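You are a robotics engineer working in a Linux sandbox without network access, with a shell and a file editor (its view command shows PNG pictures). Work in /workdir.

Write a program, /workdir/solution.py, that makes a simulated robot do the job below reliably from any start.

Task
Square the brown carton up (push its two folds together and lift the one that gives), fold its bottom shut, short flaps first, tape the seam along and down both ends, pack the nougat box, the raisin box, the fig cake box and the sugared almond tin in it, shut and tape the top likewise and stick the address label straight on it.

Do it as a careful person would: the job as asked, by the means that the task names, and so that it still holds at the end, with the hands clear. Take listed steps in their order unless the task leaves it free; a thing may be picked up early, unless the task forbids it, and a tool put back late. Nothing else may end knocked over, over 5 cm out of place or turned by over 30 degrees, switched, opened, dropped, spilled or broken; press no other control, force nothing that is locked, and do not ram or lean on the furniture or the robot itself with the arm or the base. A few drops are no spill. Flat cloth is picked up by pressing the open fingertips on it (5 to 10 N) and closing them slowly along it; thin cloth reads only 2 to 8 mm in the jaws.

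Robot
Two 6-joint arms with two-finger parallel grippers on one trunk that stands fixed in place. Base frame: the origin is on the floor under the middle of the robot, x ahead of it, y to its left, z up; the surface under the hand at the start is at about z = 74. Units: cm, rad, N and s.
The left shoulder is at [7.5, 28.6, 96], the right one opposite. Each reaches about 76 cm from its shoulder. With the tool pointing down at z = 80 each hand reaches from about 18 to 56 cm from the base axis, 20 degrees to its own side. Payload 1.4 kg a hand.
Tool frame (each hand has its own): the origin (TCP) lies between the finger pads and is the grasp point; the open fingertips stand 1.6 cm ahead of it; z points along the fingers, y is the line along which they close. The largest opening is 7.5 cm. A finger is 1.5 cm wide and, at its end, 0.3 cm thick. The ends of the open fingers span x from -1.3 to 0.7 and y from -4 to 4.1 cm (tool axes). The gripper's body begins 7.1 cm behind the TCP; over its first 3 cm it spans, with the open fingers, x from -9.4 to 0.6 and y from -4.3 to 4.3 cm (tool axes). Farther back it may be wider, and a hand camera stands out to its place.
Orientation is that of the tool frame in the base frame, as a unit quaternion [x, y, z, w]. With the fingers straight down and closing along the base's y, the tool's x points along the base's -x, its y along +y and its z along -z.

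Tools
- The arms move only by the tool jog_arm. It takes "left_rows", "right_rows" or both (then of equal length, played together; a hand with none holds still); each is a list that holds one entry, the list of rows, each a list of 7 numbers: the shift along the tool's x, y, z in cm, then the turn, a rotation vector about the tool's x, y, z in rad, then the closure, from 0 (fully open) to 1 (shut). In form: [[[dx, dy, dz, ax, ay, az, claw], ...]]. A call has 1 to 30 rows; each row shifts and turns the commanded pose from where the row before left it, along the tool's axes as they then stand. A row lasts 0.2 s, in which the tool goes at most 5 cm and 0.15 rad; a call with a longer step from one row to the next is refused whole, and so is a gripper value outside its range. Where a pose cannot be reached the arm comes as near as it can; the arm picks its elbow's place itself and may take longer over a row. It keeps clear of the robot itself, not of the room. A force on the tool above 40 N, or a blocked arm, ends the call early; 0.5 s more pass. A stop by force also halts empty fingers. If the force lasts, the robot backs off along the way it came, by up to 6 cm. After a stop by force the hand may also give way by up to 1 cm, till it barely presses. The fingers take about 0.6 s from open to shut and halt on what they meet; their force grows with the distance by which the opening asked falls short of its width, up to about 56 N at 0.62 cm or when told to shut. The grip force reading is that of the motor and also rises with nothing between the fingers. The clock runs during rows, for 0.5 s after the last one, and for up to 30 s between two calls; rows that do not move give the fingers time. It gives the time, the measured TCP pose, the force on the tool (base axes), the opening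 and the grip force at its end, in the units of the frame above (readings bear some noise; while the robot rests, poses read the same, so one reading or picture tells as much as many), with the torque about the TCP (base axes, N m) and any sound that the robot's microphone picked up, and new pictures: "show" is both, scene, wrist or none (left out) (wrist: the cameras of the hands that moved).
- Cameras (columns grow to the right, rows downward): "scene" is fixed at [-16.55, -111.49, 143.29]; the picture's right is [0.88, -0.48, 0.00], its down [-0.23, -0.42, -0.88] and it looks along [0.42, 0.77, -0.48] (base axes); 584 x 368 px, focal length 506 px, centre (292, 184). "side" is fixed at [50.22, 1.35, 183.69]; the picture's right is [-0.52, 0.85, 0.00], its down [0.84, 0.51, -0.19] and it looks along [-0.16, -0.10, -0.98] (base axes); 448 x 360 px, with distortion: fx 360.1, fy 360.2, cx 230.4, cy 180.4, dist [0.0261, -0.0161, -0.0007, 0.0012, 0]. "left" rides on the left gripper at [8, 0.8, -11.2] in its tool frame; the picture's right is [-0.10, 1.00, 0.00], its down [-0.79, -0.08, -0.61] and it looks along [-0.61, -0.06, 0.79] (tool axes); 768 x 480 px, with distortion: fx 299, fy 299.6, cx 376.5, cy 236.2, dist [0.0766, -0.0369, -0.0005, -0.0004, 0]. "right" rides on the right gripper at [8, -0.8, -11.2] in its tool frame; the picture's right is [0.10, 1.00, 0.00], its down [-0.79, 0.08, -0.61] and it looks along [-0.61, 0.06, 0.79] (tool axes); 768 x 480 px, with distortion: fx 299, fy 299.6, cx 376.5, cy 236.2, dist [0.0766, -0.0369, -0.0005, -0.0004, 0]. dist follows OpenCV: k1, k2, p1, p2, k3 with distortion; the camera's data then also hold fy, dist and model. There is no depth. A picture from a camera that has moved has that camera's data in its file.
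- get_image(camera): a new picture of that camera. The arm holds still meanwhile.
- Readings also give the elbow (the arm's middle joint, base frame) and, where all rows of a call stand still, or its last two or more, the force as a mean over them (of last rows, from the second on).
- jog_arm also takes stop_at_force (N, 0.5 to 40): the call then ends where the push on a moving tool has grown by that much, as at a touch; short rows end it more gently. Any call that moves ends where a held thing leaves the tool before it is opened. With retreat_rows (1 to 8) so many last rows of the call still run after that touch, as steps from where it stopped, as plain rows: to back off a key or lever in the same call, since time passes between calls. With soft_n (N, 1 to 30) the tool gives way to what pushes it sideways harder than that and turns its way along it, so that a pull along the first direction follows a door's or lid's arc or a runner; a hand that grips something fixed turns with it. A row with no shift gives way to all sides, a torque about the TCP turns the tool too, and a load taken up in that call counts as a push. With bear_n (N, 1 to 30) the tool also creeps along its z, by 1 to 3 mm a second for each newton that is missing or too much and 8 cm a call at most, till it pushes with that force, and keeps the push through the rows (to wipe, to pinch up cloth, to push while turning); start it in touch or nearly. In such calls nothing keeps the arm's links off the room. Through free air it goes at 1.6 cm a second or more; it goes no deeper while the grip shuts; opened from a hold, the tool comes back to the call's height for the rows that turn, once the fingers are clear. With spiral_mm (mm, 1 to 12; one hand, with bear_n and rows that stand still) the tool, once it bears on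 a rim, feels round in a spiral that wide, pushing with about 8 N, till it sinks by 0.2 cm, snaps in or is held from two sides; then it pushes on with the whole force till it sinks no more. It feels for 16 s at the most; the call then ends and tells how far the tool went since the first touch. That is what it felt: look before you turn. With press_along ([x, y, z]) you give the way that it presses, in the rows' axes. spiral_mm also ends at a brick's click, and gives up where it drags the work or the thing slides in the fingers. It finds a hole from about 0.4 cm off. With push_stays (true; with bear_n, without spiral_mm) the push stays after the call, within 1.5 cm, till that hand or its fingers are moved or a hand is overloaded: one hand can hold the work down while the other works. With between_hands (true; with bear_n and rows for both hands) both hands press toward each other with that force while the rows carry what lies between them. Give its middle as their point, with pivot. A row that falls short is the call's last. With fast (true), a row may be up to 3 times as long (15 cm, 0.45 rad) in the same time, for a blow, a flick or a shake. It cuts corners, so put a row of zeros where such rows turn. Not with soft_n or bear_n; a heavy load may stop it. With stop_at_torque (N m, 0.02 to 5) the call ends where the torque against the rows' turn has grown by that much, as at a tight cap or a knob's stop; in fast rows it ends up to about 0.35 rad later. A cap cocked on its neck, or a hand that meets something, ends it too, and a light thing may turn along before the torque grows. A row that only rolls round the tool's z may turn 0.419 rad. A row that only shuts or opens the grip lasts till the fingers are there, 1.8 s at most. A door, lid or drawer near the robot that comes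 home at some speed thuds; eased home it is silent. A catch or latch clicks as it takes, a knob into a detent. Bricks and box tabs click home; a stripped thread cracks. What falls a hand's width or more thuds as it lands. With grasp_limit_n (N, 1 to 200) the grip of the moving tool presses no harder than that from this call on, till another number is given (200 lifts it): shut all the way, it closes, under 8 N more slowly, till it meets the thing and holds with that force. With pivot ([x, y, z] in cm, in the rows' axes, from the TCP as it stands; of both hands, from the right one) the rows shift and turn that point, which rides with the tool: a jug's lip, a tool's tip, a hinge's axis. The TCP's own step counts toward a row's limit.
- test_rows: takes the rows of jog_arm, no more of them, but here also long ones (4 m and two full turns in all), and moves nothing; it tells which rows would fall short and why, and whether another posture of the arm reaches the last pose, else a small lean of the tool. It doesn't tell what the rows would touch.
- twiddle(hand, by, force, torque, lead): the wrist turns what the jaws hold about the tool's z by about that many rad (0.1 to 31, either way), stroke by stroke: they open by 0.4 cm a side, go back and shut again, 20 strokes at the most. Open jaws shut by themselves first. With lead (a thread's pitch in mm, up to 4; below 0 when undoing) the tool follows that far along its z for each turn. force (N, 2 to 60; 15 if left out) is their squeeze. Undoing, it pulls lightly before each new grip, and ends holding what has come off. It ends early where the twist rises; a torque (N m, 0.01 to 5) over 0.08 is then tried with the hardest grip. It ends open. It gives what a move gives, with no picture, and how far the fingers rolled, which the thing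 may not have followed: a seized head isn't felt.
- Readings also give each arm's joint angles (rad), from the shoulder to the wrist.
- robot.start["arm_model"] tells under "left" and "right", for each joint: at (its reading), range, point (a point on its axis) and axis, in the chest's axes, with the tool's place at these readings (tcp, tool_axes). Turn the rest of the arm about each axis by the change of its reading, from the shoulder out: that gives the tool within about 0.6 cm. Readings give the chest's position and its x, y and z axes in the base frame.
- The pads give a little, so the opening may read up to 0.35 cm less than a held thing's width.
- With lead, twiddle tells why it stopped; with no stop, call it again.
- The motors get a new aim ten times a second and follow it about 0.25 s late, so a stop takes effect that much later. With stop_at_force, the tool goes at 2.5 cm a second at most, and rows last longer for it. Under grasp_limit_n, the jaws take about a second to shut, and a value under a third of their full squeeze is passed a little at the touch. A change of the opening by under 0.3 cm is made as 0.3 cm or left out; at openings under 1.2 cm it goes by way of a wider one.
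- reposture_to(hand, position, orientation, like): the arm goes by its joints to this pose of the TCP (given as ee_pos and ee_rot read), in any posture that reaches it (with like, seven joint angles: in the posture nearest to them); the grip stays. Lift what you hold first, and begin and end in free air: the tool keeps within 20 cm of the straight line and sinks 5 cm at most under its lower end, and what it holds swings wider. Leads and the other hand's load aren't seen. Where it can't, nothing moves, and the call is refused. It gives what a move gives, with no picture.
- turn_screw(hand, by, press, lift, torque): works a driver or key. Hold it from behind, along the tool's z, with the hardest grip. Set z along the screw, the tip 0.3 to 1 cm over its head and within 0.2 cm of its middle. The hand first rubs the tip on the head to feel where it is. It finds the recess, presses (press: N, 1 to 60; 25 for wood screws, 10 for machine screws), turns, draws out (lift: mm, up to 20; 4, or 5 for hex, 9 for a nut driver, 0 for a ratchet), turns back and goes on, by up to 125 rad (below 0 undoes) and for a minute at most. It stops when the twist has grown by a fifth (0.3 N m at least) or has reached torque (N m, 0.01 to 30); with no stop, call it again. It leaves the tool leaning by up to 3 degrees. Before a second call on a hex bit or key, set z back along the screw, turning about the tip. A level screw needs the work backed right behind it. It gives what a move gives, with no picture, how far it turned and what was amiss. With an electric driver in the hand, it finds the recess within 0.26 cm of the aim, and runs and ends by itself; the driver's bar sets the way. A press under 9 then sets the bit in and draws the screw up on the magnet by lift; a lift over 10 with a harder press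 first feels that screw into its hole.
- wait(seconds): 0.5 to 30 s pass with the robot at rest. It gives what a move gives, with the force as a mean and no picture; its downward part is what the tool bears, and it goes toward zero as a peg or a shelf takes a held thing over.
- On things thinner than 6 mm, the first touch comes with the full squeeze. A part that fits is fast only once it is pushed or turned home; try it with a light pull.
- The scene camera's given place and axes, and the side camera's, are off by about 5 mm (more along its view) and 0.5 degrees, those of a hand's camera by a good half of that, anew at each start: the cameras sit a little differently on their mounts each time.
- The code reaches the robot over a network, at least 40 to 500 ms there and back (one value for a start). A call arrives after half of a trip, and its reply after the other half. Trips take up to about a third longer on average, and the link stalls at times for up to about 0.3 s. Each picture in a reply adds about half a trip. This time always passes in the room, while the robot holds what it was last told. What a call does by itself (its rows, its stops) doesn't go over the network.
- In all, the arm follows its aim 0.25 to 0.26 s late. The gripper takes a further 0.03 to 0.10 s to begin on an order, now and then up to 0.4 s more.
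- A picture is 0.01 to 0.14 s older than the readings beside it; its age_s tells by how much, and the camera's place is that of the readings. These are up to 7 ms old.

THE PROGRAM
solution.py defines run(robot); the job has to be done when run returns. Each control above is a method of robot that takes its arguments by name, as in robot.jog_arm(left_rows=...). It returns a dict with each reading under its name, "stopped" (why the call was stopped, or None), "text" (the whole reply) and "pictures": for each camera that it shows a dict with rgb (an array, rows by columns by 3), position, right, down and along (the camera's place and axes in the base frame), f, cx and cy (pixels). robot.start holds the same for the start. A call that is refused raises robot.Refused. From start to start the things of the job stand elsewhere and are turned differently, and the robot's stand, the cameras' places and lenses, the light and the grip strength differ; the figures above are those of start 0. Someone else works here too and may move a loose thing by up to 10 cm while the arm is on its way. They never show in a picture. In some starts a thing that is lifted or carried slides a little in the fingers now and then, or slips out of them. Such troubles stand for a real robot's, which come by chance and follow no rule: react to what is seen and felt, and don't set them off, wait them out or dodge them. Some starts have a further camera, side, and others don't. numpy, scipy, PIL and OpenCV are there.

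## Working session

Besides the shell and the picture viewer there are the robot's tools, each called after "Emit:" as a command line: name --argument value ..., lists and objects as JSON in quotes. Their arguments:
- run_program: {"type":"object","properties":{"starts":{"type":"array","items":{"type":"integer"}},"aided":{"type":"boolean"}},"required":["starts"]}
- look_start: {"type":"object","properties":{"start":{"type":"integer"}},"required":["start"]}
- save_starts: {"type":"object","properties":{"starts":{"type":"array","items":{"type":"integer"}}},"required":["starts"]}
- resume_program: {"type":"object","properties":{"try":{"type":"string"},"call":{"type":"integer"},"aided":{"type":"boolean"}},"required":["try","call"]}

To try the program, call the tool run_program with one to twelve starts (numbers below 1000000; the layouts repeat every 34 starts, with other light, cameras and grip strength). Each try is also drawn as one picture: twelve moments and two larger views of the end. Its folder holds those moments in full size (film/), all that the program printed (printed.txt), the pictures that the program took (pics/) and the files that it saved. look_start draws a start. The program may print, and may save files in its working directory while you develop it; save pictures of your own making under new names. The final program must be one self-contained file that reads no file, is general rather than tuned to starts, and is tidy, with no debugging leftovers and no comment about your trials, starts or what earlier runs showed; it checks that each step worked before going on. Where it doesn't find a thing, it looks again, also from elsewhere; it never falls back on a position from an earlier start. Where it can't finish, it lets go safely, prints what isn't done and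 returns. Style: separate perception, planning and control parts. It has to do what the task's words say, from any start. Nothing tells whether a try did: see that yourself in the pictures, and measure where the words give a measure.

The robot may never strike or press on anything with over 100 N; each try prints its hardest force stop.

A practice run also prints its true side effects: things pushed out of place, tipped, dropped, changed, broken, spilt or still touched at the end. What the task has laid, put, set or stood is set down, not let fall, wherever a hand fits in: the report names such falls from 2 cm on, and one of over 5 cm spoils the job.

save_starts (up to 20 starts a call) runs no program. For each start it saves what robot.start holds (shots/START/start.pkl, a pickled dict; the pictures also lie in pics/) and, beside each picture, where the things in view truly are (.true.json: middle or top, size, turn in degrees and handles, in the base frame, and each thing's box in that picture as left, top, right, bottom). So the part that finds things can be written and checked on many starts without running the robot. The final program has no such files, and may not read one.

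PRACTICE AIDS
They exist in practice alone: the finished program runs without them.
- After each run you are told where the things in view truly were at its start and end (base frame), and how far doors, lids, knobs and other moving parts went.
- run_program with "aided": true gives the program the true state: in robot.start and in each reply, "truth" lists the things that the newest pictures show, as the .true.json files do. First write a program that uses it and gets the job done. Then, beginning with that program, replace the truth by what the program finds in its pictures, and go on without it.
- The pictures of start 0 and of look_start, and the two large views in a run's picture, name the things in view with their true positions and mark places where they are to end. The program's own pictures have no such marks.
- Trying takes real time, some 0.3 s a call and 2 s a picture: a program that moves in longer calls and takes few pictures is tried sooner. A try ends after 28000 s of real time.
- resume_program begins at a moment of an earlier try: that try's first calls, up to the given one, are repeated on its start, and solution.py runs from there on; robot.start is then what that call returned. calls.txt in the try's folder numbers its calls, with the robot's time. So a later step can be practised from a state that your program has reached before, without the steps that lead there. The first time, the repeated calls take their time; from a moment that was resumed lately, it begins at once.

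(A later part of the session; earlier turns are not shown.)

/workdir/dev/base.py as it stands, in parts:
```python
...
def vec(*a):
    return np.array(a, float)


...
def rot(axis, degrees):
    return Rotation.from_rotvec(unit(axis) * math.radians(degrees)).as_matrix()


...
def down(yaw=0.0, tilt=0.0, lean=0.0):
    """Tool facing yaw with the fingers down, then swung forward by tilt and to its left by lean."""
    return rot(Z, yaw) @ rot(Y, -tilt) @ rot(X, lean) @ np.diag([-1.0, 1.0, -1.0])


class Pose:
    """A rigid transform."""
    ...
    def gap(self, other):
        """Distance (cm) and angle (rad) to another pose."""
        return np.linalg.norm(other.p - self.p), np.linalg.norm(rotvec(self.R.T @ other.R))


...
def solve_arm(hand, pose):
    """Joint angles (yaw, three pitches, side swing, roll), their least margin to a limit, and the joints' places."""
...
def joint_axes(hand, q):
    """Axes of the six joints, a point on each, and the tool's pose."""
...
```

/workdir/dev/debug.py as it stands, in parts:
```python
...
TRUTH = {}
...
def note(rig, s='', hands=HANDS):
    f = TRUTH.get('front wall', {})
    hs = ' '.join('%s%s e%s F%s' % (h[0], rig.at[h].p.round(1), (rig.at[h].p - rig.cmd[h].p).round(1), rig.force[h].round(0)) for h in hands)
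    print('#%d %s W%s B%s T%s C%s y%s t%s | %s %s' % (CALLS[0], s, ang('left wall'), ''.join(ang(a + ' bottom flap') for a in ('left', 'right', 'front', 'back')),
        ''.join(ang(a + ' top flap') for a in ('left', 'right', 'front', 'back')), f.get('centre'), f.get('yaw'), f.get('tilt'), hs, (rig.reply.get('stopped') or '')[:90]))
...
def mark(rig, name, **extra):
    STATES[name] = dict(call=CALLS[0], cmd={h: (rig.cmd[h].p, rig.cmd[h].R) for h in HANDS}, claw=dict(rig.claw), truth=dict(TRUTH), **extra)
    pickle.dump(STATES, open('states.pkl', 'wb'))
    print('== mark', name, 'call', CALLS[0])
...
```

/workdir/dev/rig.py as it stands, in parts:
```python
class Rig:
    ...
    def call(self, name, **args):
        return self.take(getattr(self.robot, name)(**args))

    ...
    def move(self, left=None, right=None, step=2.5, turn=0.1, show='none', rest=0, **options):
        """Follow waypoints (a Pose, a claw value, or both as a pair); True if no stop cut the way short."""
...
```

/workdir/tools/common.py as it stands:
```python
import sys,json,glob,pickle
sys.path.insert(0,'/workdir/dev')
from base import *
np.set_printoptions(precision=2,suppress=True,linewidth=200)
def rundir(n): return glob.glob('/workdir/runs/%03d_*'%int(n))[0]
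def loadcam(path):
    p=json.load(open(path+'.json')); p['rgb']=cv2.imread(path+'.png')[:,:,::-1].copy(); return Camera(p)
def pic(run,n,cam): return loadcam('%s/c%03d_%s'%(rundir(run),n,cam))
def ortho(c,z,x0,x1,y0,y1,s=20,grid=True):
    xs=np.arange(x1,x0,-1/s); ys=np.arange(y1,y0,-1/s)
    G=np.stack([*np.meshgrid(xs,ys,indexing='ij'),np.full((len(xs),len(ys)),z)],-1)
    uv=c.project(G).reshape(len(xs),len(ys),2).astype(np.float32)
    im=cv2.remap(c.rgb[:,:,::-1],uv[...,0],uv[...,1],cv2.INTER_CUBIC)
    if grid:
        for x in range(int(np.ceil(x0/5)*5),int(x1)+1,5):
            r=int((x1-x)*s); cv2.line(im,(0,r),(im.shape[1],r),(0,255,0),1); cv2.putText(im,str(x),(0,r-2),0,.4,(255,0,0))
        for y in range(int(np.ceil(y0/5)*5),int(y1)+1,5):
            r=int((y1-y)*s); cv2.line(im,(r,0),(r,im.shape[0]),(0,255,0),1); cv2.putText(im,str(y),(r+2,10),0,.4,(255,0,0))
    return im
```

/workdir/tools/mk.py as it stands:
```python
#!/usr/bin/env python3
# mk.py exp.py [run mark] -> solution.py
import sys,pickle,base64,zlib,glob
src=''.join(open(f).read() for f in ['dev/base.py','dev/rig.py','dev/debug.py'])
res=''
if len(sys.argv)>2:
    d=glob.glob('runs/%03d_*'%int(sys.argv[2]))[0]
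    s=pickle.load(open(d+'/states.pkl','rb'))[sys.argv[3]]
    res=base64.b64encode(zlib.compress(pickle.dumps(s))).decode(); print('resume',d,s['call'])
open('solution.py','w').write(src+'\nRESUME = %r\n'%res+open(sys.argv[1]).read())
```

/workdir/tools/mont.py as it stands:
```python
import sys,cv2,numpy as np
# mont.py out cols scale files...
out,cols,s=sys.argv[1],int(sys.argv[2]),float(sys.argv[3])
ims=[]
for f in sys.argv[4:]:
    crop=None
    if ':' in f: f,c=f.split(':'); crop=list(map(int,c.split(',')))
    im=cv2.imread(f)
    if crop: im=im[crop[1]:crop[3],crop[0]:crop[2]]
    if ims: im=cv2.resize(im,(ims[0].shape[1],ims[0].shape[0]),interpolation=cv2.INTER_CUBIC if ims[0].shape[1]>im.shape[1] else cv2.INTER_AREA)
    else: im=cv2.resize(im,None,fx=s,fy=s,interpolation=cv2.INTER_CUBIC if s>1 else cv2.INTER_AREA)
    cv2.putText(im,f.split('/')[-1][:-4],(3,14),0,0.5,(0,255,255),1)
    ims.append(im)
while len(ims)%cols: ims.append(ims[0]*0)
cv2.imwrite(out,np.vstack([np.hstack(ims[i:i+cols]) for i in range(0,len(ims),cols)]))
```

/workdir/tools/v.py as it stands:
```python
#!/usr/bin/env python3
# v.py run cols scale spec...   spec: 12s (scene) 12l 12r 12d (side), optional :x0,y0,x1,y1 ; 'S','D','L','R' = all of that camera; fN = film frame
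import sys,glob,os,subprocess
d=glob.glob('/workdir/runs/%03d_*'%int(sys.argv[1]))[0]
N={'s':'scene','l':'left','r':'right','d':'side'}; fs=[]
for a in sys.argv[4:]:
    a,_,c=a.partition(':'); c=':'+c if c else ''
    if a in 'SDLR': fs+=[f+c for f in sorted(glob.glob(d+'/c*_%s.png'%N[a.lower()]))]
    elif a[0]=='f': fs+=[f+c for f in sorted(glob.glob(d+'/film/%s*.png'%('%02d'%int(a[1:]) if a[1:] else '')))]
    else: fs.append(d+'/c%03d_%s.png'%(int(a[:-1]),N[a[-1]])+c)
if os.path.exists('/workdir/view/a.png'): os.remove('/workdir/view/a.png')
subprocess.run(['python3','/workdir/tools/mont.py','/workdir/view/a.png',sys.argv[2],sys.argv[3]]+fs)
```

Emit:
run_program --starts '[5]' --aided true

```text
start 5: the program ran to its end; ended at 29 s after 13 calls; force stops 0; side effects: pc carton back is still touched; picture: runs/013_start5/film.png
truly, at the start (base frame, cm): nougat box middle [41.8, 35.7, 75.2], turned -58.0 degrees; brown carton inside top [44.6, -9.7, 81.8], turned -90.0 degrees; raisin box middle [30.8, 22.4, 75.8], turned -41.0 degrees; fig cake box middle [29.8, 9.6, 75.5], turned 7.0 degrees; sugared almond tin middle [39.2, 10.0, 76.9], turned -3.0 degrees; address label middle [50.0, 14.5, 81.5], turned -67.0 degrees; brown carton front bottom flap middle [40.2, -9.8, 74.2], turned to 0.0 degrees (shut 90.0, open 0.0); brown carton left bottom flap middle [40.5, -6.2, 74.8], turned to 0.0 degrees (shut 90.0, open 0.0); brown carton back bottom flap middle [40.3, -24.7, 75.1], turned to 0.0 degrees (shut 90.0, open 0.0); brown carton right bottom flap middle [40.7, -28.3, 74.4], turned to -0.0 degrees (shut 90.0, open 0.0); brown carton left wall middle [48.8, -6.2, 74.8], turned to 2.0 degrees (shut 90.0, open 0.0); label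 feeder middle [52.4, 15.5, 77.7], turned -67.0 degrees; brown carton back wall middle [48.9, -24.7, 75.1], turned to 178.0 degrees (shut 90.0, open 0.0); brown carton right wall middle [48.9, -28.2, 74.4], turned to 2.0 degrees (shut 90.0, open 0.0); brown carton left top flap middle [57.0, -6.2, 74.8], turned to 0.0 degrees (shut 90.0, open 0.0); brown carton front top flap middle [57.4, -9.7, 74.2], turned to 0.0 degrees (shut 90.0, open 0.0)
truly, at the end (base frame, cm): nougat box middle [41.8, 35.7, 75.2], turned -58.0 degrees; brown carton inside top [45.7, -10.6, 81.8], turned -88.0 degrees; raisin box middle [30.8, 22.4, 75.8], turned -41.0 degrees; fig cake box middle [29.8, 9.6, 75.5], turned 7.0 degrees; sugared almond tin middle [39.2, 10.0, 76.9], turned -3.0 degrees; address label middle [50.0, 14.5, 81.5], turned -67.0 degrees; brown carton back wall middle [50.4, -25.5, 75.1], turned to 178.0 degrees (shut 90.0, open 0.0); brown carton left wall middle [49.8, -7.0, 74.8], turned to 2.0 degrees (shut 90.0, open 0.0); brown carton back bottom flap middle [41.7, -25.7, 75.1], turned to -0.2 degrees (shut 90.0, open 0.0); brown carton front top flap middle [58.6, -10.2, 74.2], turned to 0.0 degrees (shut 90.0, open 0.0); brown carton front bottom flap middle [41.3, -10.7, 74.2], turned to 0.0 degrees (shut 90.0, open 0.0); brown carton right bottom flap middle [42.2, -29.2, 74.4], turned to -0.1 degrees (shut 90.0, open 0.0); brown carton back top flap middle [59.0, -25.2, 75.1], turned to 0.0 degrees (shut 90.0, open 0.0); brown carton left top flap middle [58.1, -6.7, 74.8], turned to 0.0 degrees (shut 90.0, open 0.0); brown carton right wall middle [50.5, -29.0, 74.4], turned to 2.0 degrees (shut 90.0, open 0.0); brown carton left bottom flap middle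 [41.6, -7.2, 74.8], turned to 0.0 degrees (shut 90.0, open 0.0)
truly, parts that move: brown carton front bottom flap turns from 90 (shut) to 0 (open) degrees: 0 at the start, 0 to 0 on the way, 0 at the end; brown carton left bottom flap turns from 90 (shut) to 0 (open) degrees: 0 at the start, 0 to 0 on the way, 0 at the end; brown carton back bottom flap turns from 90 (shut) to 0 (open) degrees: 0 at the start, -0.2 to 0.5 on the way, -0.2 at the end; brown carton right bottom flap turns from 90 (shut) to 0 (open) degrees: -0 at the start, -0.1 to -0 on the way, -0.1 at the end; brown carton left wall turns from 90 (shut) to 0 (open) degrees: 2 at the start, 2 to 2 on the way, 2 at the end; brown carton back wall turns from 90 (shut) to 0 (open) degrees: 178 at the start, 178 to 178 on the way, 178 at the end; brown carton right wall turns from 90 (shut) to 0 (open) degrees: 2 at the start, 2 to 2 on the way, 2 at the end; brown carton left top flap turns from 90 (shut) to 0 (open) degrees: 0 at the start, 0 to 0 on the way, 0 at the end
#2 pre W   2 B   0  -0   0   0 T   0  ?    0   0 CNone yNone tNone | l[ 49.4 -15.2  79.3] e[ 0.2 -0.1  1.2] F[ 0. -0.  1.] r[ 32.5 -24.2  77. ] e[0.2 0.  0.3] F[1. 0. 1.] 
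#3 press W   2 B   0  -0   0   0 T   0  ?    0   0 CNone yNone tNone | l[ 50.4 -15.9  76.9] e[ 1.2 -0.7 -0. ] F[ 0. -0. -0.] r[ 32.5 -24.3  77. ] e[ 0.2 -0.   0.3] F[-0. -1. -0.] stopped in row 11 (left hand): the force on the tool changed by as much as was asked; the 
#4 press W   2 B   0  -0   0   0 T   0  ?    0   0 CNone yNone tNone | l[ 50.6 -16.4  76.7] e[ 1.4 -1.2  1.9] F[-3.  3.  3.] r[ 32.5 -24.3  77. ] e[ 0.2 -0.   0.3] F[-1. -0.  0.] 
== mark press call 4
#5 push W   2 B   0  -0   0   0 T   0  ?    0   0 CNone yNone tNone | r[ 37.4 -24.6  76.2] e[-0.4 -0.4  0.2] F[-2. -1. -0.] 
#6 lift8 W   2 B   0  -0   0   0 T   0  ?    0   0 CNone yNone tNone | r[ 37.4 -24.6  76.7] e[-0.5 -0.4 -0.4] F[-0. -0. -1.] 
#7 lift16 W   2 B   0  -0   0  -0 T   0  ?    0   0 CNone yNone tNone | r[ 37.9 -24.5  78.1] e[-0.2 -0.2 -0. ] F[-0. -0. -1.] 
#8 lift25 W   2 B   0  -0   0  -0 T   0  ?    0   0 CNone yNone tNone | r[ 38.1 -24.4  79. ] e[-0.2 -0.2 -0.2] F[ 0. -0. -1.] 
#9 lift40 W   2 B   0  -0   0  -0 T   0  ?    0   0 CNone yNone tNone | r[ 38.8 -24.4  80.7] e[-0.4 -0.1 -0.2] F[-0.  1. -1.] 
== mark lift call 9
#10 under W   2 B   0  -0   0  -0 T   0  ?    0   0 CNone yNone tNone | r[ 39.7 -24.3  78.4] e[ 0.3 -0.1  0.9] F[-0. -0.  2.] 
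#11 in W   2 B   0  -0   0  -0 T   0  ?    0   0 CNone yNone tNone | r[ 42.8 -24.3  78.3] e[-0.  -0.1  0.7] F[-1.  1. -0.] 
== mark in call 11
#12 out W   2 B   0  -0   0  -0 T   0  ?    0   0 CNone yNone tNone | r[ 32.3 -24.4  78.2] e[-0.  -0.2  0.1] F[ 1.  1. -1.] 
#13 wait W   2 B   0  -0   0  -0 T   0  ?    0   0 CNone yNone tNone | r[ 32.3 -24.4  78.2] e[-0.  -0.2  0.1] F[ 1.  1. -1.]
```

```bash
cd /workdir && cat >> dev/base.py <<'EOF'


JOINT_STIFFNESS = vec(80, 80, 80, 10, 10, 10) * 100


def loaded(hand, pose, force, point=(0, 0, 0)):
    """The command that keeps the soft arm at this pose while the tool's point pushes with the force."""
    q = solve_arm(hand, pose)[0]
    axes, origins, _ = joint_axes(hand, q)
    torque = np.cross(axes, pose @ vec(*point) - origins) @ np.asarray(force, float)
    return joint_axes(hand, q + torque / JOINT_STIFFNESS)[2]
EOF
cat > dev/exp.py <<'EOF'
TIP = vec(-0.25, 0, 1.6)
def tip(p, R, local=TIP): return Pose(vec(*p) - R @ local, R)
def experiment(rig, s):
    RL = down(-45, 38)
    RR = rot(Y, -25) @ down(90)
    rig.move(left=(tip((50, -16, 88), RL), 1), right=(tip((33, -24, 85), RR), 1))
    rig.move(left=tip((50, -16, 75.2), RL), right=tip((33, -24, 75.2), RR), rest=2); note(rig, 'pre')
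    rig.move(left=loaded('left', tip((50, -16, 74.6), RL), (0, 0, -12), TIP), step=1, rest=2); note(rig, 'press'); print(TRUTH['left wall']['centre'])
    mark(rig, 'press')
    z0 = 74.6
    rig.move(right=loaded('right', tip((36.4, -24, z0), RR), (5, 0, 0), TIP), step=1, rest=2, show='both'); note(rig, 'push'); print(TRUTH['left wall']['centre'])
    for a in (8, 16, 25, 40):
        r = 7.5
        rig.move(right=loaded('right', tip((44 - r * math.cos(math.radians(a)), -24, z0 + 7.5 * math.sin(math.radians(a))), RR), (5, 0, 2), TIP), step=1, rest=1, show='scene'); note(rig, 'lift%d' % a, ['right']); print(TRUTH['left wall']['centre'])
    mark(rig, 'lift')
    rig.move(right=tip((40, -24, z0 + 1.5), RR), step=1, rest=1, show='scene'); note(rig, 'under', ['right'])
    rig.move(right=tip((43.5, -24, z0 + 1.5), RR), step=1, rest=1, show='both'); note(rig, 'in', ['right'])
    mark(rig, 'in')
    rig.move(right=tip((33, -24, z0 + 2), RR), step=2, rest=4, show='scene'); note(rig, 'out', ['right'])
    rig.call('wait', seconds=5); note(rig, 'wait', ['right'])
EOF
python3 tools/mk.py dev/exp.py
```

```text
(no output)
```

Emit:
run_program --starts '[5]' --aided true

```text
start 5: the program ran to its end; ended at 30 s after 12 calls; force stops 0; side effects: none; picture: runs/014_start5/film.png
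truly, at the start (base frame, cm): nougat box middle [41.8, 35.7, 75.2], turned -58.0 degrees; brown carton inside top [44.6, -9.7, 81.8], turned -90.0 degrees; raisin box middle [30.8, 22.4, 75.8], turned -41.0 degrees; fig cake box middle [29.8, 9.6, 75.5], turned 7.0 degrees; sugared almond tin middle [39.2, 10.0, 76.9], turned -3.0 degrees; address label middle [50.0, 14.5, 81.5], turned -67.0 degrees; brown carton front bottom flap middle [40.2, -9.8, 74.2], turned to 0.0 degrees (shut 90.0, open 0.0); brown carton left bottom flap middle [40.5, -6.2, 74.8], turned to 0.0 degrees (shut 90.0, open 0.0); brown carton back bottom flap middle [40.3, -24.7, 75.1], turned to 0.0 degrees (shut 90.0, open 0.0); brown carton right bottom flap middle [40.7, -28.3, 74.4], turned to -0.0 degrees (shut 90.0, open 0.0); brown carton left wall middle [48.8, -6.2, 74.8], turned to 2.0 degrees (shut 90.0, open 0.0); label feeder middle [52.4, 15.5, 77.7], turned -67.0 degrees; brown carton back wall middle [48.9, -24.7, 75.1], turned to 178.0 degrees (shut 90.0, open 0.0); brown carton right wall middle [48.9, -28.2, 74.4], turned to 2.0 degrees (shut 90.0, open 0.0); brown carton left top flap middle [57.0, -6.2, 74.8], turned to 0.0 degrees (shut 90.0, open 0.0); brown carton front top flap middle [57.4, -9.7, 74.2], turned to 0.0 degrees (shut 90.0, open 0.0)
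truly, at the end (base frame, cm): nougat box middle [41.8, 35.7, 75.2], turned -58.0 degrees; brown carton inside top [44.6, -9.8, 81.8], turned -90.0 degrees; raisin box middle [30.8, 22.4, 75.8], turned -41.0 degrees; fig cake box middle [29.8, 9.6, 75.5], turned 7.0 degrees; sugared almond tin middle [39.2, 10.0, 76.9], turned -3.0 degrees; address label middle [50.0, 14.5, 81.5], turned -67.0 degrees; brown carton back bottom flap middle [40.3, -24.8, 75.1], turned to 0.0 degrees (shut 90.0, open 0.0); brown carton left wall middle [48.8, -6.2, 74.8], turned to 2.0 degrees (shut 90.0, open 0.0); brown carton back wall middle [48.9, -24.7, 75.1], turned to 178.0 degrees (shut 90.0, open 0.0); brown carton right bottom flap middle [40.7, -28.3, 74.4], turned to -0.0 degrees (shut 90.0, open 0.0); brown carton front top flap middle [57.5, -9.7, 74.2], turned to 0.0 degrees (shut 90.0, open 0.0); brown carton front bottom flap middle [40.2, -9.8, 74.2], turned to 0.0 degrees (shut 90.0, open 0.0); brown carton left top flap middle [57.1, -6.2, 74.8], turned to 0.0 degrees (shut 90.0, open 0.0); brown carton left bottom flap middle [40.6, -6.3, 74.8], turned to 0.0 degrees (shut 90.0, open 0.0); brown carton back top flap middle [57.6, -24.7, 75.1], turned to 0.0 degrees (shut 90.0, open 0.0); brown carton right wall middle [49.0, -28.3, 74.4], turned to 2.0 degrees (shut 90.0, open 0.0)
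truly, parts that move: brown carton front bottom flap turns from 90 (shut) to 0 (open) degrees: 0 at the start, 0 to 0 on the way, 0 at the end; brown carton left bottom flap turns from 90 (shut) to 0 (open) degrees: 0 at the start, 0 to 0 on the way, 0 at the end; brown carton back bottom flap turns from 90 (shut) to 0 (open) degrees: 0 at the start, 0 to 0 on the way, 0 at the end; brown carton right bottom flap turns from 90 (shut) to 0 (open) degrees: -0 at the start, -0 to -0 on the way, -0 at the end; brown carton left wall turns from 90 (shut) to 0 (open) degrees: 2 at the start, 2 to 2 on the way, 2 at the end; brown carton back wall turns from 90 (shut) to 0 (open) degrees: 178 at the start, 178 to 178 on the way, 178 at the end; brown carton right wall turns from 90 (shut) to 0 (open) degrees: 2 at the start, 2 to 2 on the way, 2 at the end; brown carton left top flap turns from 90 (shut) to 0 (open) degrees: 0 at the start, 0 to 0 on the way, 0 at the end
#2 pre W   2 B   0  -0   0   0 T   0  ?    0   0 CNone yNone tNone | l[ 49.4 -15.3  77.5] e[ 0.2 -0.1  1.2] F[ 1. -1.  1.] r[ 32.4 -24.2  77. ] e[0.1 0.1 0.4] F[1. 0. 1.] 
#3 press W   2 B   0  -0   0   0 T   0  ?    0   0 CNone yNone tNone | l[ 49.7 -15.3  77.1] e[ 0.6 -0.2  0.8] F[ 0. -0. -1.] r[ 32.4 -24.2  77. ] e[0.1 0.  0.4] F[-0. -1. -1.] stopped in row 14 (left hand): the arm was blocked (hand on something outside); the comman
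[48.8, -6.2, 74.8]
== mark press call 3
#4 push W   2 B   0  -0   0   0 T   0  ?    0   0 CNone yNone tNone | l[ 49.6 -15.2  77.1] e[ 0.4 -0.1  0.8] F[ 1. -0. -0.] r[ 39.  -23.2  78.7] e[-0.2  0.   0.6] F[-0.  1. -0.] 
[48.8, -6.2, 74.8]
#5 lift8 W   2 B   0  -0   0   0 T   0  ?    0   0 CNone yNone tNone | r[ 39.5 -23.1  79.6] e[-0.5  0.1 -0.1] F[-1. -1. -1.] 
[48.8, -6.2, 74.8]
#6 lift16 W   2 B   0  -0   0   0 T   0  ?    0   0 CNone yNone tNone | r[ 39.7 -23.1  80.6] e[-0.5  0.1 -0.2] F[-0.  0. -1.] 
[48.8, -6.2, 74.8]
#7 lift25 W   2 B   0  -0   0   0 T   0  ?    0   0 CNone yNone tNone | r[ 40.2 -23.1  81.8] e[-0.3  0.2 -0.1] F[ 1. -0. -1.] 
[48.8, -6.2, 74.8]
#8 lift40 W   2 B   0  -0   0   0 T   0  ?    0   0 CNone yNone tNone | r[ 41.2 -23.2  83.4] e[-0.4  0.1 -0.3] F[-0.  0. -1.] 
[48.8, -6.2, 74.8]
== mark lift call 8
#9 under W   2 B   0  -0   0   0 T   0  ?    0   0 CNone yNone tNone | r[ 39.1 -24.2  78.1] e[-0.2  0.   0.6] F[-1.  0.  1.] 
#10 in W   2 B   0  -0   0   0 T   0  ?    0   0 CNone yNone tNone | r[ 42.9 -24.2  78.3] e[0.1 0.  0.7] F[-1. -0.  1.] 
== mark in call 10
#11 out W   2 B   0  -0   0   0 T   0  ?    0   0 CNone yNone tNone | r[ 32.1 -24.4  78. ] e[-0.2 -0.2 -0. ] F[ 1.  0. -0.] 
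#12 wait W   2 B   0  -0   0   0 T   0  ?    0   0 CNone yNone tNone | r[ 32.1 -24.4  78. ] e[-0.2 -0.2 -0. ] F[1. 0. 0.]
```

```bash
cd /workdir && python3 - <<'EOF'
import pickle,sys
sys.path.insert(0,'tools')
from common import *
L=pickle.load(open(rundir(14)+'/log.pkl','rb'))
r=L[2]
print(r['stopped']); print(r['text'][:1500])
rows=np.array(r['args']['left_rows'][0]); print(rows)
TIP = vec(-0.25, 0, 1.6)
def tip(p, R, local=TIP): return Pose(vec(*p) - R @ local, R)
P=tip((50, -16, 74.6), down(-45,38)); C=loaded('left',P,(0,0,-12),TIP); print(P.p,C.p,P.gap(C), solve_arm('left',P)[0], solve_arm('left',C)[0])
print(L[1]['left_joint angles'],L[2]['left_joint angles'])
EOF
grep -h "blocked" runs/*/printed.txt | head; cat runs/014_start5/calls.txt
```

```text
stopped in row 14 (left hand): the arm was blocked (hand on something outside); the commanded pose is now the measured one
time: 10.2
left_ee_pos: [49.72, -15.34, 77.14]
left_ee_rot: [0.355, 0.872, -0.124, 0.315]
left_contact_force: [0.5, -0.1, -0.8]
left_mean force: [-1.23, 1.45, 14.9]
left_torque: [-0.03, -0.02, 0.02]
left_finger_gap: 0.0
left_gripper_force: 41.3
left_joint angles: [0.81, 1.215, 0.0, 0.866, 0.368, 1.602, 0.026]
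left_elbow: [24.38, 10.59, 105.2]
right_ee_pos: [32.41, -24.21, 77.04]
right_ee_rot: [-0.689, 0.691, -0.159, 0.151]
right_contact_force: [-0.1, -1.0, -0.6]
right_mean force: [-0.08, -0.17, 0.39]
right_torque: [0.02, 0.0, -0.01]
right_finger_gap: 0.0
right_gripper_force: 36.2
right_joint angles: [0.494, 0.239, 0.0, 2.698, -0.188, 1.785, -1.117]
right_elbow: [13.31, -26.09, 121.59]
left joints allow a turn about the tool's z of: [2.094, -2.094]
chest position: [0.01, 0.0, 96.0]
chest axes: [[1.0, 0.0, 0.0], [0.0, 1.0, 0.0], [0.0, 0.0, 1.0]]
stops so far: 1
stopped in row 14 (left hand): the arm was blocked (hand on something outside); the commanded pose is now the measured one
[[ 0.94  0.01  0.19 -0.    0.02  0.    1.  ]
 [ 0.94  0.01  0.22 -0.    0.02  0.    1.  ]
 [ 0.93  0.01  0.24 -0.    0.02  0.    1.  ]
 [ 0.93  0.01  0.26 -0.    0.02  0.    1.  ]
 [ 0.92  0.01  0.29 -0.    0.02  0.    1.  ]
 [ 0.91  0.01  0.31 -0.    0.02  0.    1.  ]
 [ 0.9   0.01  0.33 -0.    0.02  0.    1.  ]
 [ 0.89  0.01  0.35 -0.    0.02  0.    1.  ]
 [ 0.89  0.01  0.38 -0.    0.02  0.    1.  ]
 [ 0.88  0.01  0.4  -0.    0.02  0.    1.  ]
 [ 0.87  0.01  0.42 -0.    0.02  0.    1.  ]
 [ 0.86  0.01  0.44 -0.    0.02  0.    1.  ]
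 [ 0.    0.    0.    0.    0.    0.    1.  ]
 [ 0.    0.    0.    0.    0.    0.    1.  ]]
[ 49.16 -15.16  75.71] [43.99 -9.76 67.52] (np.float64(11.09054778340082), np.float64(0.2975760784377811)) [-0.81  1.24  0.86  0.38  0.02  0.02] [-0.81  1.33  0.91  0.53  0.01  0.02]
[0.813, 1.206, 0.0, 0.866, 0.393, 1.602, 0.035] [0.81, 1.215, 0.0, 0.866, 0.368, 1.602, 0.026]
#3 press W   2 B   0  -0   0   0 T   0  ?    0   0 CNone yNone tNone | l[ 49.7 -15.3  77.1] e[ 0.6 -0.2  0.8] F[ 0. -0. -1.] r[ 32.4 -24.2  77. ] e[0.1 0.  0.4] F[-0. -1. -1.] stopped in row 14 (left hand): the arm was blocked (hand on something outside); the comman
1 4.0 s jog_arm
2 6.2 s jog_arm
3 10.2 s jog_arm
4 12.8 s jog_arm
5 14.1 s jog_arm
6 15.4 s jog_arm
7 16.6 s jog_arm
8 17.8 s jog_arm
9 20.2 s jog_arm
10 21.8 s jog_arm
11 24.5 s jog_arm
12 30.1 s wait
```

```bash
cd /workdir && for r in 003 005 006 008 009 010 011; do echo == $r; cut -c1-260 runs/${r}_*/printed.txt | grep '^#' | tail -12; done | cut -c1-250
```

```text
== 003
== 005
== 006
#5 push W   2 B   0  -0   0~   0 T   0  ?   ?    0 C[44.7, -4.5, 74.2] y-90.0 t0 | l[45.   9.1 77.7] e[0.5 1.6 2.5] F[-11.  10.  17.] r[ 45.  -31.9  76.5] e[ 0.5 -0.9  1.3] F[-0. -3. 10.] 
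#6 push W   2 B   0  -0   0~   0 T   0  ?   ?    0 C[44.7, -4.2, 74.3] y-90.0 t1 | l[45.   9.1 77.7] e[0.5 1.6 2.5] F[-14.  10.  18.] r[ 44.9 -31.3  76.4] e[ 0.4 -0.8  0.9] F[-0. -1.  2.] 
#7 push W   2 B   0  -0   0~   0 T   0  ?   ?    0 C[44.8, -4.1, 74.5] y-90.0 t1 | l[45.   9.1 77.7] e[0.5 1.6 2.5] F[-15.   9.  18.] r[ 44.6 -30.6  76.4] e[ 0.1 -0.3  0.2] F[ 2. -2.  2.] 
#8 push W   2 B   0  -0   0~   0 T   0  ?   ?    0 C[44.9, -4.1, 74.4] y-91.0 t1 | l[45.   9.1 77.7] e[0.5 1.6 2.5] F[-13.  10.  18.] r[ 44.3 -30.2  76.6] e[-0.2 -0.2 -0.6] F[ 1. -1. -0.] 
#9 arc 20 W   2 B   0  -0   0~   0 T   0  ?   ?    0 C[44.9, -4.1, 74.2] y-91.0 t0 | l[45.   9.1 77.7] e[0.5 1.6 2.5] F[-13.   9.  18.] r[ 44.6 -29.4  78.1] e[ 0.1 -0.3 -0.7] F[ 1. -1. -0.] 
#10 arc 30 W   2 B   0  -0   0~   0 T   0  ?   ?    0 C[44.9, -4.1, 74.2] y-91.0 t0 | l[45.   9.1 77.7] e[0.5 1.6 2.5] F[-13.  10.  18.] r[ 44.6 -28.4  80.3] e[ 0.1 -0.3 -0.6] F[ 1. -1. -1.] 
#11 arc 45 W   2 B   0  -0   0~   0 T   0  ?   -0   0 C[44.9, -4.1, 74.2] y-91.0 t0 | l[45.   9.1 77.7] e[0.5 1.6 2.5] F[-13.   9.  18.] r[ 44.7 -26.3  83.2] e[ 0.2 -0.3 -0.5] F[ 1. -1. -0.] 
#12 arc 60 W   2 B   0  -0   0~   0 T   0  ?   -0   0 C[44.9, -4.1, 74.2] y-91.0 t0 | l[45.   9.1 77.7] e[0.5 1.6 2.5] F[-13.   9.  16.] r[ 44.5 -23.6  85.4] e[ 0.1 -0.3 -0.5] F[ 2. -1. -1.] 
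#13 arc 75 W   2 B   0  -0   0~   0 T   0  ?   -0   0 C[44.9, -4.1, 74.2] y-91.0 t0 | l[45.   9.1 77.7] e[0.5 1.6 2.5] F[-13.   9.  17.] r[ 44.4 -20.1  86.8] e[-0.1 -0.1 -0.4] F[0. 0. 0.] 
#14 arc 90 W   2 B   0  -0   0~   0 T   0  ?   -0   0 C[44.9, -4.1, 74.2] y-91.0 t0 | l[45.   9.1 77.7] e[0.5 1.6 2.5] F[-13.   9.  17.] r[ 44.4 -16.6  87.2] e[-0.1 -0.1 -0.4] F[ 1.  0. -1.] 
#15 free W   2 B   0  -0  -0   0~ T   0  ?   -0   0~ C[44.9, -4.1, 74.2] y-91.0 t0 | l[45.   9.1 77.7] e[0.5 1.6 2.5] F[-13.   9.  17.] r[ 44.3 -30.5  87.7] e[-0.2  0.   0.1] F[-1.  0. -0.] 
#16 wait W   2 B   0  -0  -0   0~ T   0  ?   -0   0~ C[44.9, -4.1, 74.2] y-91.0 t0 | l[45.   9.1 77.7] e[0.5 1.6 2.5] F[-11.   9.  16.] r[ 44.4 -30.5  87.7] e[-0.1  0.   0.1] F[-1.  1.  0.] 
== 008
#5 push W   2 B   0  -0   0   0 T   0  ?   ?   ?  C[44.7, -4.5, 74.2] y-90.0 t0 | l[42.4  7.  75.9] e[0.1 0.4 0.8] F[-2.  0.  2.] r[ 42.9 -32.   75.8] e[ 0.5 -1.8  0.7] F[-0. -6.  8.] 
#6 push W   2 B   0  -0   0   0 T   0  ?   ?   ?  C[44.7, -4.2, 74.2] y-90.0 t0 | l[42.4  7.  75.9] e[0.1 0.4 0.8] F[-2.  2.  4.] r[ 42.9 -31.2  75.9] e[ 0.6 -1.5  0.3] F[ 1. -4.  3.] 
#7 push W   2 B   0  -0   0   0 T   0  ?   ?   ?  C[44.7, -3.9, 74.2] y-90.0 t0 | l[42.4  7.  75.9] e[0.1 0.4 0.8] F[-2.  3.  5.] r[ 42.9 -30.9  76. ] e[ 0.5 -1.5 -0.4] F[ 2. -6. -1.] 
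#8 push W   2 B   0  -0  -0   0 T   0  ?   ?   ?  C[44.7, -3.9, 74.4] y-90.0 t1 | l[42.4  7.  75.9] e[0.1 0.4 0.8] F[-3.  2.  6.] r[ 42.8 -30.8  76.7] e[ 0.5 -1.7 -0.7] F[ 2. -4. -1.] 
#9 arc 20 W   2 B   0  -0  -0   0 T   0  ?   ?   ?  C[44.7, -3.9, 74.8] y-90.0 t3 | r[ 42.9 -30.6  78.3] e[ 0.6 -2.3 -0.9] F[ 1. -5. -0.] 
#10 arc 30 W   2 B   0  -0  -0   0 T   0  -0  ?   ?  C[44.7, -3.9, 75.4] y-90.0 t7 | r[ 42.7 -30.2  80.3] e[ 0.4 -2.9 -1.1] F[ 0. -7. -0.] 
#11 arc 45 W   2 B   0  -0  -0   0 T   0  -0  ?   ?  C[44.8, -3.7, 76.3] y-90.0 t11 | r[ 43.1 -29.5  83.2] e[ 0.7 -4.4 -1.1] F[-0. -9.  1.] 
#12 arc 60 W   2 B   0  -0  -0   0 T   0  -0  ?   ?  C[45.0, -3.4, 76.9] y-89.0 t14 | r[ 43.5 -28.5  85.4] e[ 1.2 -6.3 -1.1] F[  0. -14.   3.] 
#13 arc 75 W   2 B   0  -0  -0   0 T   0  -0  ?   ?  C[45.3, -2.9, 77.4] y-88.0 t17 | r[ 44.4 -27.3  87.1] e[ 2.1 -8.5 -0.8] F[ -1. -18.   4.] 
#14 arc 90 W   2 B   0  -0  -0   0 T   0  -0  ?   ?  C[45.6, -2.4, 77.7] y-86.0 t18 | r[ 45.3 -26.2  87.8] e[  3.  -11.   -0.6] F[  1. -21.   6.] 
#15 free W   2 B   0  -0  -0   0 T   0  -0~  -0  ?  C[44.5, -3.2, 74.2] y-92.0 t0 | l[42.6  7.9 75.9] e[0.3 1.2 0.8] F[-2.  5.  8.] r[ 42.1 -29.2  88.4] e[-0.2 -0.  -0. ] F[-1.  1. -0.] 
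#16 wait W   2 B   0  -0  -0   0 T   0  -0~  -0  ?  C[44.5, -3.2, 74.2] y-92.0 t0 | l[42.6  7.8 75.9] e[0.3 1.2 0.8] F[-1.  4.  5.] r[ 42.2 -29.2  88.4] e[-0.1 -0.1 -0. ] F[-2.  1.  0.] 
== 009
#3 down W   2 B   0  -0   0   0 T   0  ?    0~  ?  CNone yNone tNone | l[47.5  2.6 76.4] e[ 0.2 -0.3  0.9] F[ 1.  0. -0.] r[ 47.5 -38.3  75.8] e[-0.  -0.1  0.6] F[-0.  1.  0.] 
#4 touch W   2 B   0  -0   0   0 T   0  ?    0  ?  C[48.8, -10.2, 74.2] y-90.0 t0 | l[47.5  1.2 75.9] e[0.2 0.3 0.4] F[-2.  2.  1.] r[ 47.3 -37.4  75. ] e[-0.2 -1.1 -0.2] F[-0. -4.  2.] 
#5 push W   2 B   0  -0   0   0 T   0  ?    0  ?  C[48.8, -10.2, 74.2] y-89.0 t0 | l[47.5  1.  75.7] e[0.2 1.1 0.4] F[-2.  3.  1.] r[ 47.5 -37.   75. ] e[ 0.  -1.8 -0.2] F[ 1. -7.  1.] 
#6 push W   2 B   0  -0   0   0 T   0  ?    0  ?  C[48.9, -10.1, 74.2] y-89.0 t0 | l[47.4  1.  75.7] e[0.2 2.1 0.4] F[-2.  5.  2.] r[ 47.6 -36.8  75. ] e[ 0.2 -2.5 -0.5] F[ 0. -7.  2.] 
#7 push W   2 B   0  -0   0   0 T   0  ?    0  ?  C[49.0, -9.9, 74.2] y-89.0 t0 | l[47.4  1.1 75.7] e[0.2 3.2 0.4] F[-2.  7.  2.] r[ 47.9 -36.4  75.1] e[ 0.4 -3.2 -0.7] F[ 0. -8.  1.] 
#8 push W   2 B   0  -0   0   0 T   0  ?    0  ?  C[49.1, -9.7, 74.2] y-88.0 t0 | l[47.5  1.2 75.7] e[0.2 4.3 0.4] F[-3.  8.  4.] r[ 48.3 -36.2  75.2] e[ 0.8 -4.  -1. ] F[  2. -10.   1.] 
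#9 push W   2 B   0  -0   0   0 T   0  ?    0  ?  C[49.2, -9.6, 74.2] y-88.0 t0 | l[47.5  1.1 75.8] e[0.2 5.2 0.5] F[-2. 10.  4.] r[ 48.5 -36.   75.3] e[ 1.  -4.8 -1.4] F[  2. -10.  -0.] 
#10 push W   2 B   0  -0   0   0 T   0  ?    0  ?  C[49.4, -9.5, 74.3] y-87.0 t1 | l[47.5  1.2 75.8] e[0.2 6.3 0.5] F[-3. 13.  4.] r[ 49.2 -35.7  75.5] e[ 1.7 -5.5 -1.7] F[  2. -12.  -2.] 
#11 push W   2 B   0  -0   0   0 T   0  ?    0  ?  C[49.5, -9.4, 74.4] y-86.0 t1 | l[47.5  1.2 75.9] e[0.2 7.3 0.6] F[-3. 13.  5.] r[ 49.5 -35.5  75.9] e[ 2.  -6.3 -1.8] F[  2. -13.   0.] 
== 010
#5 F 10 W   2 B   0  -0   0   0 T   0  ?    0  ?  C[48.9, -10.2, 74.2] y-89.0 t0 | l[47.4  0.9 75.7] e[ 0.2 -0.   0.2] F[-2.  6.  2.] r[ 47.5 -36.8  75. ] e[ 0.  -0.6 -0.2] F[-1. -9.  3.] 
#6 F 15 W   2 B   0  -0   0   0 T   0  ?    0  ?  C[48.9, -10.1, 74.2] y-89.0 t0 | l[47.4  0.7 75.8] e[ 0.2 -0.2  0.3] F[-2. 10.  2.] r[ 47.7 -36.5  75.1] e[ 0.2 -0.2 -0.1] F[ -3. -15.   6.] 
#7 F 20 W   2 B   0  -0   0   0 T   0  ?    0  ?  C[48.9, -10.1, 74.2] y-89.0 t0 | l[47.5  0.5 75.9] e[ 0.2 -0.4  0.4] F[-4. 14.  5.] r[ 47.8 -36.1  75.2] e[0.3 0.1 0. ] F[ -5. -20.  10.] 
#8 F 25 W   2 B   0  -0   0   0 T   0  ?    0  ?  C[49.2, -10.0, 74.2] y-90.0 t0 | l[47.7  0.4 76. ] e[ 0.5 -0.5  0.5] F[-0. 15.  6.] r[ 47.9 -35.9  75.3] e[0.4 0.4 0.1] F[ -7. -23.  13.] 
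#9 F 30 W   2 B   0  -0   0   0 T   0  ?    0  ?  C[49.3, -10.0, 74.2] y-90.0 t0 | l[47.7  0.5 76.2] e[ 0.5 -0.4  0.7] F[-1. 14.  6.] r[ 48.  -35.8  75.3] e[0.6 0.4 0.1] F[ -6. -23.  13.] 
#10 F 30 W   2 B   0  -0   0   0 T   0  ?    0  ?  C[49.3, -9.9, 74.2] y-90.0 t0 | l[47.5  0.7 76. ] e[ 0.2 -0.2  0.5] F[-1. 15.  4.] r[ 48.1 -35.6  75.3] e[0.6 0.6 0.1] F[ -7. -23.  13.] 
== 011
```

```bash
cd /workdir
cat > dev/exp.py <<'EOF'
TIP = vec(-0.25, 0, 1.6)
def tip(p, R, local=TIP): return Pose(vec(*p) - R @ local, R)
def experiment(rig, s):
    RL = down(-45, 20)
    RR = rot(Y, -25) @ down(90)
    y = -18
    rig.move(left=(tip((42, -7.5, 88), RL), 1), right=(tip((29.5, y, 85), RR), 1))
    rig.move(left=tip((42, -7.5, 75), RL), right=tip((29.5, y, 75), RR), rest=2); note(rig, 'pre')
    rig.move(left=loaded('left', tip((42, -7.5, 74.3), RL), (0, 0, -12), TIP), step=1, rest=2); note(rig, 'press'); print(TRUTH['left wall']['centre'])
    mark(rig, 'press')
    z0 = 74.3
    rig.move(right=tip((32.6, y, z0), RR), step=1, rest=1); note(rig, 'touch', ['right'])
    rig.move(right=loaded('right', tip((32.6, y, z0), RR), (6, 0, 0), TIP), step=1, rest=2, show='both'); note(rig, 'push'); print(TRUTH['left wall']['centre'])
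    for a in (4, 8, 16, 25, 40):
        r = 7.3
        rig.move(right=loaded('right', tip((39.9 - r * math.cos(math.radians(a)), y, z0 + 7.5 * math.sin(math.radians(a))), RR), (6, 0, 2), TIP), step=1, rest=1, show='scene'); note(rig, 'lift%d' % a, ['right']); print(TRUTH['left wall']['centre'])
    mark(rig, 'lift')
    rig.move(right=tip((36, y, z0 + 1.5), RR), step=1, rest=1, show='scene'); note(rig, 'under', ['right'])
    rig.move(right=tip((39.5, y, z0 + 1.5), RR), step=1, rest=1, show='both'); note(rig, 'in', ['right'])
    mark(rig, 'in')
    rig.move(right=tip((29, y, z0 + 2), RR), step=2, rest=4, show='scene'); note(rig, 'out', ['right'])
    rig.call('wait', seconds=5); note(rig, 'wait', ['right'])
EOF
python3 tools/mk.py dev/exp.py
```

```text
(no output)
```

Emit:
run_program --starts '[8]' --aided true

```text
start 8: the program ran to its end; ended at 30 s after 14 calls; force stops 0; side effects: pc carton left is still touched; picture: runs/015_start8/film.png
truly, at the start (base frame, cm): brown carton middle [44.7, -4.5, 74.2], turned -90.0 degrees; nougat box middle [39.6, 37.1, 75.2], turned -98.0 degrees; brown carton inside top [40.5, -4.5, 81.8], turned -90.0 degrees; raisin box middle [32.9, 23.4, 75.8], turned 22.0 degrees; fig cake box middle [29.1, 12.1, 75.5], turned 95.0 degrees; sugared almond tin middle [50.3, 34.2, 76.9], turned -42.0 degrees; address label middle [55.2, 23.0, 81.5], turned -90.0 degrees; brown carton front bottom flap middle [36.1, -4.5, 74.2], turned to 0.0 degrees (shut 90.0, open 0.0); brown carton left bottom flap middle [36.5, -1.0, 74.8], turned to 0.0 degrees (shut 90.0, open 0.0); brown carton back bottom flap middle [36.1, -19.5, 75.1], turned to 0.0 degrees (shut 90.0, open 0.0); brown carton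 left wall middle [44.7, -1.0, 74.8], turned to 2.0 degrees (shut 90.0, open 0.0); brown carton right bottom flap middle [36.5, -23.0, 74.4], turned to -0.0 degrees (shut 90.0, open 0.0); label feeder middle [57.8, 23.0, 77.7], turned -90.0 degrees; brown carton back wall middle [44.7, -19.5, 75.1], turned to 178.0 degrees (shut 90.0, open 0.0); brown carton right wall middle [44.7, -23.0, 74.4], turned to 2.0 degrees (shut 90.0, open 0.0); brown carton left top flap middle [52.9, -1.0, 74.8], turned to 0.0 degrees (shut 90.0, open 0.0)
truly, at the end (base frame, cm): brown carton middle [45.3, -4.4, 74.2], turned -87.0 degrees; nougat box middle [39.6, 37.1, 75.2], turned -98.0 degrees; brown carton inside top [41.1, -4.6, 81.8], turned -87.0 degrees; raisin box middle [32.9, 23.4, 75.8], turned 22.0 degrees; fig cake box middle [29.1, 12.1, 75.5], turned 95.0 degrees; sugared almond tin middle [50.3, 34.2, 76.9], turned -42.0 degrees; address label middle [55.2, 23.0, 81.5], turned -90.0 degrees; brown carton left wall middle [45.1, -0.9, 74.8], turned to 2.0 degrees (shut 90.0, open 0.0); brown carton front bottom flap middle [36.7, -4.9, 74.2], turned to 0.0 degrees (shut 90.0, open 0.0); brown carton left bottom flap middle [36.9, -1.3, 74.8], turned to 0.0 degrees (shut 90.0, open 0.0); brown carton back bottom flap middle [37.6, -19.8, 75.3], turned to -3.4 degrees (shut 90.0, open 0.0); brown carton front top flap middle [54.0, -3.9, 74.2], turned to 0.0 degrees (shut 90.0, open 0.0); brown carton left top flap middle [53.4, -0.4, 74.8], turned to 0.0 degrees (shut 90.0, open 0.0); brown carton right bottom flap middle [38.2, -23.3, 74.4], turned to -0.1 degrees (shut 90.0, open 0.0); brown carton back wall middle [46.2, -19.3, 75.1], turned to 178.0 degrees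 (shut 90.0, open 0.0); brown carton right wall middle [46.4, -22.9, 74.4], turned to 2.0 degrees (shut 90.0, open 0.0)
truly, parts that move: brown carton front bottom flap turns from 90 (shut) to 0 (open) degrees: 0 at the start, 0 to 0 on the way, 0 at the end; brown carton left bottom flap turns from 90 (shut) to 0 (open) degrees: 0 at the start, 0 to 0 on the way, 0 at the end; brown carton back bottom flap turns from 90 (shut) to 0 (open) degrees: 0 at the start, -18.1 to 0.5 on the way, -3.4 at the end; brown carton left wall turns from 90 (shut) to 0 (open) degrees: 2 at the start, 2 to 2 on the way, 2 at the end; brown carton right bottom flap turns from 90 (shut) to 0 (open) degrees: -0 at the start, -0.1 to -0 on the way, -0.1 at the end; brown carton back wall turns from 90 (shut) to 0 (open) degrees: 178 at the start, 178 to 178 on the way, 178 at the end; brown carton right wall turns from 90 (shut) to 0 (open) degrees: 2 at the start, 2 to 2 on the way, 2 at the end; brown carton left top flap turns from 90 (shut) to 0 (open) degrees: 0 at the start, 0 to 0 on the way, 0 at the end
#2 pre W   2 B   0  -0   0   0 T   0  ?    0  ?  C[44.7, -4.5, 74.2] y-90.0 t0 | l[41.6 -7.1 77.5] e[ 0.1 -0.2  1.1] F[0. 0. 1.] r[ 29.1 -18.   76.9] e[0.3 0.3 0.4] F[ 0. -1.  1.] 
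#3 press W   2 B   0  -0   0   0 T   0  ?   -0  ?  C[44.7, -4.5, 74.2] y-90.0 t0 | l[41.3 -7.1 77. ] e[ 3.1 -3.5  5.9] F[ 1. -0. 17.] r[ 29.1 -18.   76.8] e[0.3 0.3 0.4] F[0. 1. 0.] 
[44.7, -1.0, 74.8]
== mark press call 3
#4 touch W   2 B   0  -0   0   0 T   0  ?   -0  ?  C[44.7, -4.5, 74.2] y-90.0 t0 | r[ 31.4 -18.6  75.7] e[-0.5 -0.4 -0. ] F[-2. -0.  1.] 
#5 push W   2 B   0  -0   0  -0 T   0  ?    0  ?  C[44.9, -4.4, 74.2] y-89.0 t0 | l[41.5 -7.1 77. ] e[ 3.2 -3.5  5.9] F[ 1.  0. 16.] r[ 31.9 -18.8  76. ] e[-3.4 -2.  -1.7] F[-4. -1. -1.] 
[44.8, -0.9, 74.8]
#6 lift4 W   2 B   0  -0   0  -2 T   0  ?    0  ?  C[45.0, -4.4, 74.2] y-89.0 t0 | r[ 32.1 -18.8  76.2] e[-3.7 -2.1 -2.5] F[-6. -2. -1.] 
[44.9, -0.9, 74.8]
#7 lift8 W   2 B   0  -0   0  -5 T   0  ?    0  ?  C[45.0, -4.4, 74.2] y-88.0 t0 | r[ 32.3 -18.9  76.7] e[-3.6 -2.2 -2.6] F[-4. -3. -3.] 
[44.9, -0.9, 74.8]
#8 lift16 W   2 B   0  -0   0 -12 T   0  ?    0  ?  C[45.0, -4.4, 74.2] y-88.0 t0 | r[ 32.4 -18.9  77.6] e[-3.6 -2.1 -2.7] F[-4. -1. -5.] 
[44.9, -0.9, 74.8]
#9 lift25 W   2 B   0  -0   0 -18 T   0  ?    0  ?  C[45.1, -4.4, 74.2] y-88.0 t0 | r[ 32.8 -19.   78.6] e[-3.7 -2.1 -2.8] F[-2. -1. -5.] 
[45.0, -0.9, 74.8]
#10 lift40 W   2 B   0  -0   0  -3 T   0  ?    0  ?  C[45.3, -4.4, 74.2] y-87.0 t0 | r[ 36.9 -16.8  82.6] e[-0.6  0.1 -0.6] F[-1.  1. -0.] 
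[45.1, -0.9, 74.8]
== mark lift call 10
#11 under W   2 B   0  -0   0  -3 T   0  ?    0  ?  C[45.3, -4.4, 74.2] y-87.0 t0 | r[ 37.  -17.   82.3] e[1.7 1.3 5.1] F[-1. -1. -0.] 
#12 in W   2 B   0  -0   0  -3 T   0  ?    0  ?  C[45.3, -4.4, 74.2] y-87.0 t0 | r[ 37.  -17.   82.3] e[-1.8  1.3  5.1] F[-0.  0.  1.] 
== mark in call 12
#13 out W   2 B   0  -0   0  -3 T   0  ?    0  ?  C[45.3, -4.4, 74.2] y-87.0 t0 | r[ 26.8 -16.8  81. ] e[-1.5  1.5  3.2] F[ 1.  1. -1.] 
#14 wait W   2 B   0  -0   0  -3 T   0  ?    0  ?  C[45.3, -4.4, 74.2] y-87.0 t0 | r[ 26.8 -16.8  80.9] e[-1.5  1.4  3.2] F[ 1.  1. -1.]
```

```bash
cd /workdir && python3 - <<'EOF'
import pickle,sys
sys.path.insert(0,'tools')
from common import *
L=pickle.load(open(rundir(15)+'/log.pkl','rb'))
for i in (10,11,12):
    print([k for k in L[i].keys()] if i==10 else '', '\n'.join(l for l in L[i]['text'].split('\n') if not re.match(r'(left_|right_|chest|time|truth)',l))[:700]); print('--')
EOF
ls runs/011_start5 runs/005_start0 runs/003_start0 runs/007_start8; ls view
```

```text
['stopped', 'text', 'time', 'left_ee_pos', 'left_ee_rot', 'left_contact_force', 'left_torque', 'left_finger_gap', 'left_gripper_force', 'left_joint angles', 'left_elbow', 'right_ee_pos', 'right_ee_rot', 'right_contact_force', 'right_torque', 'right_finger_gap', 'right_gripper_force', 'right_joint angles', 'right_elbow', 'right hand out of reach, approached as far as the arm can', "right joints allow a turn about the tool's z of", 'chest position', 'chest axes', 'truth', 'call', 'name', 'args', 'cams'] right hand out of reach, approached as far as the arm can: row 2 (row 2: the arm would meet the other arm; short by 0.7 cm and 0.017 rad)
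right joints allow a turn about the tool's z of: [0.0, -1.047]
--
 right hand out of reach, approached as far as the arm can: row 1 (row 1: the arm would meet the other arm; short by 0.9 cm and 0.0 rad)
right joints allow a turn about the tool's z of: [0.0, -1.047]
--
 right joints allow a turn about the tool's z of: [0.873, -0.349]
--
runs/003_start0:
calls.txt
film
film.png
pics
printed.txt
solution.py

runs/005_start0:
calls.txt
film
film.png
log.pkl
pics
printed.txt
solution.py

runs/007_start8:
calls.txt
film
film.png
log.pkl
pics
printed.txt
solution.py

runs/011_start5:
c003_right.json
c003_right.png
c006_right.json
c006_right.png
c009_right.json
c009_right.png
c012_right.json
c012_right.png
calls.txt
film
film.png
log.pkl
pics
printed.txt
solution.py
a.png
```

```bash
cd /workdir && ls runs/003_start0/pics runs/005_start0/pics | head -70; python3 tools/v.py 11 2 0.9 R
```

```text
runs/003_start0/pics:
000_left.json
000_left.png
000_right.json
000_right.png
000_scene.json
000_scene.png
000_side.json
000_side.png
001_right.json
001_right.png
001_scene.json
001_scene.png
006_right.json
006_right.png
009_right.json
009_right.png
009_scene.json
009_scene.png
010_right.json
010_right.png
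010_scene.json
010_scene.png
011_right.json
011_right.png
011_scene.json
011_scene.png
012_right.json
012_right.png
012_scene.json
012_scene.png
014_left.json
014_left.png
014_scene.json
014_scene.png
015_left.json
015_left.png
015_scene.json
015_scene.png

runs/005_start0/pics:
000_left.json
000_left.png
000_right.json
000_right.png
000_scene.json
000_scene.png
000_side.json
000_side.png
028_right.json
028_right.png
029_right.json
029_right.png
031_right.json
031_right.png
032_right.json
032_right.png
034_right.json
034_right.png
035_right.json
035_right.png
036_right.json
036_right.png
038_right.json
038_right.png
039_right.json
039_right.png
```

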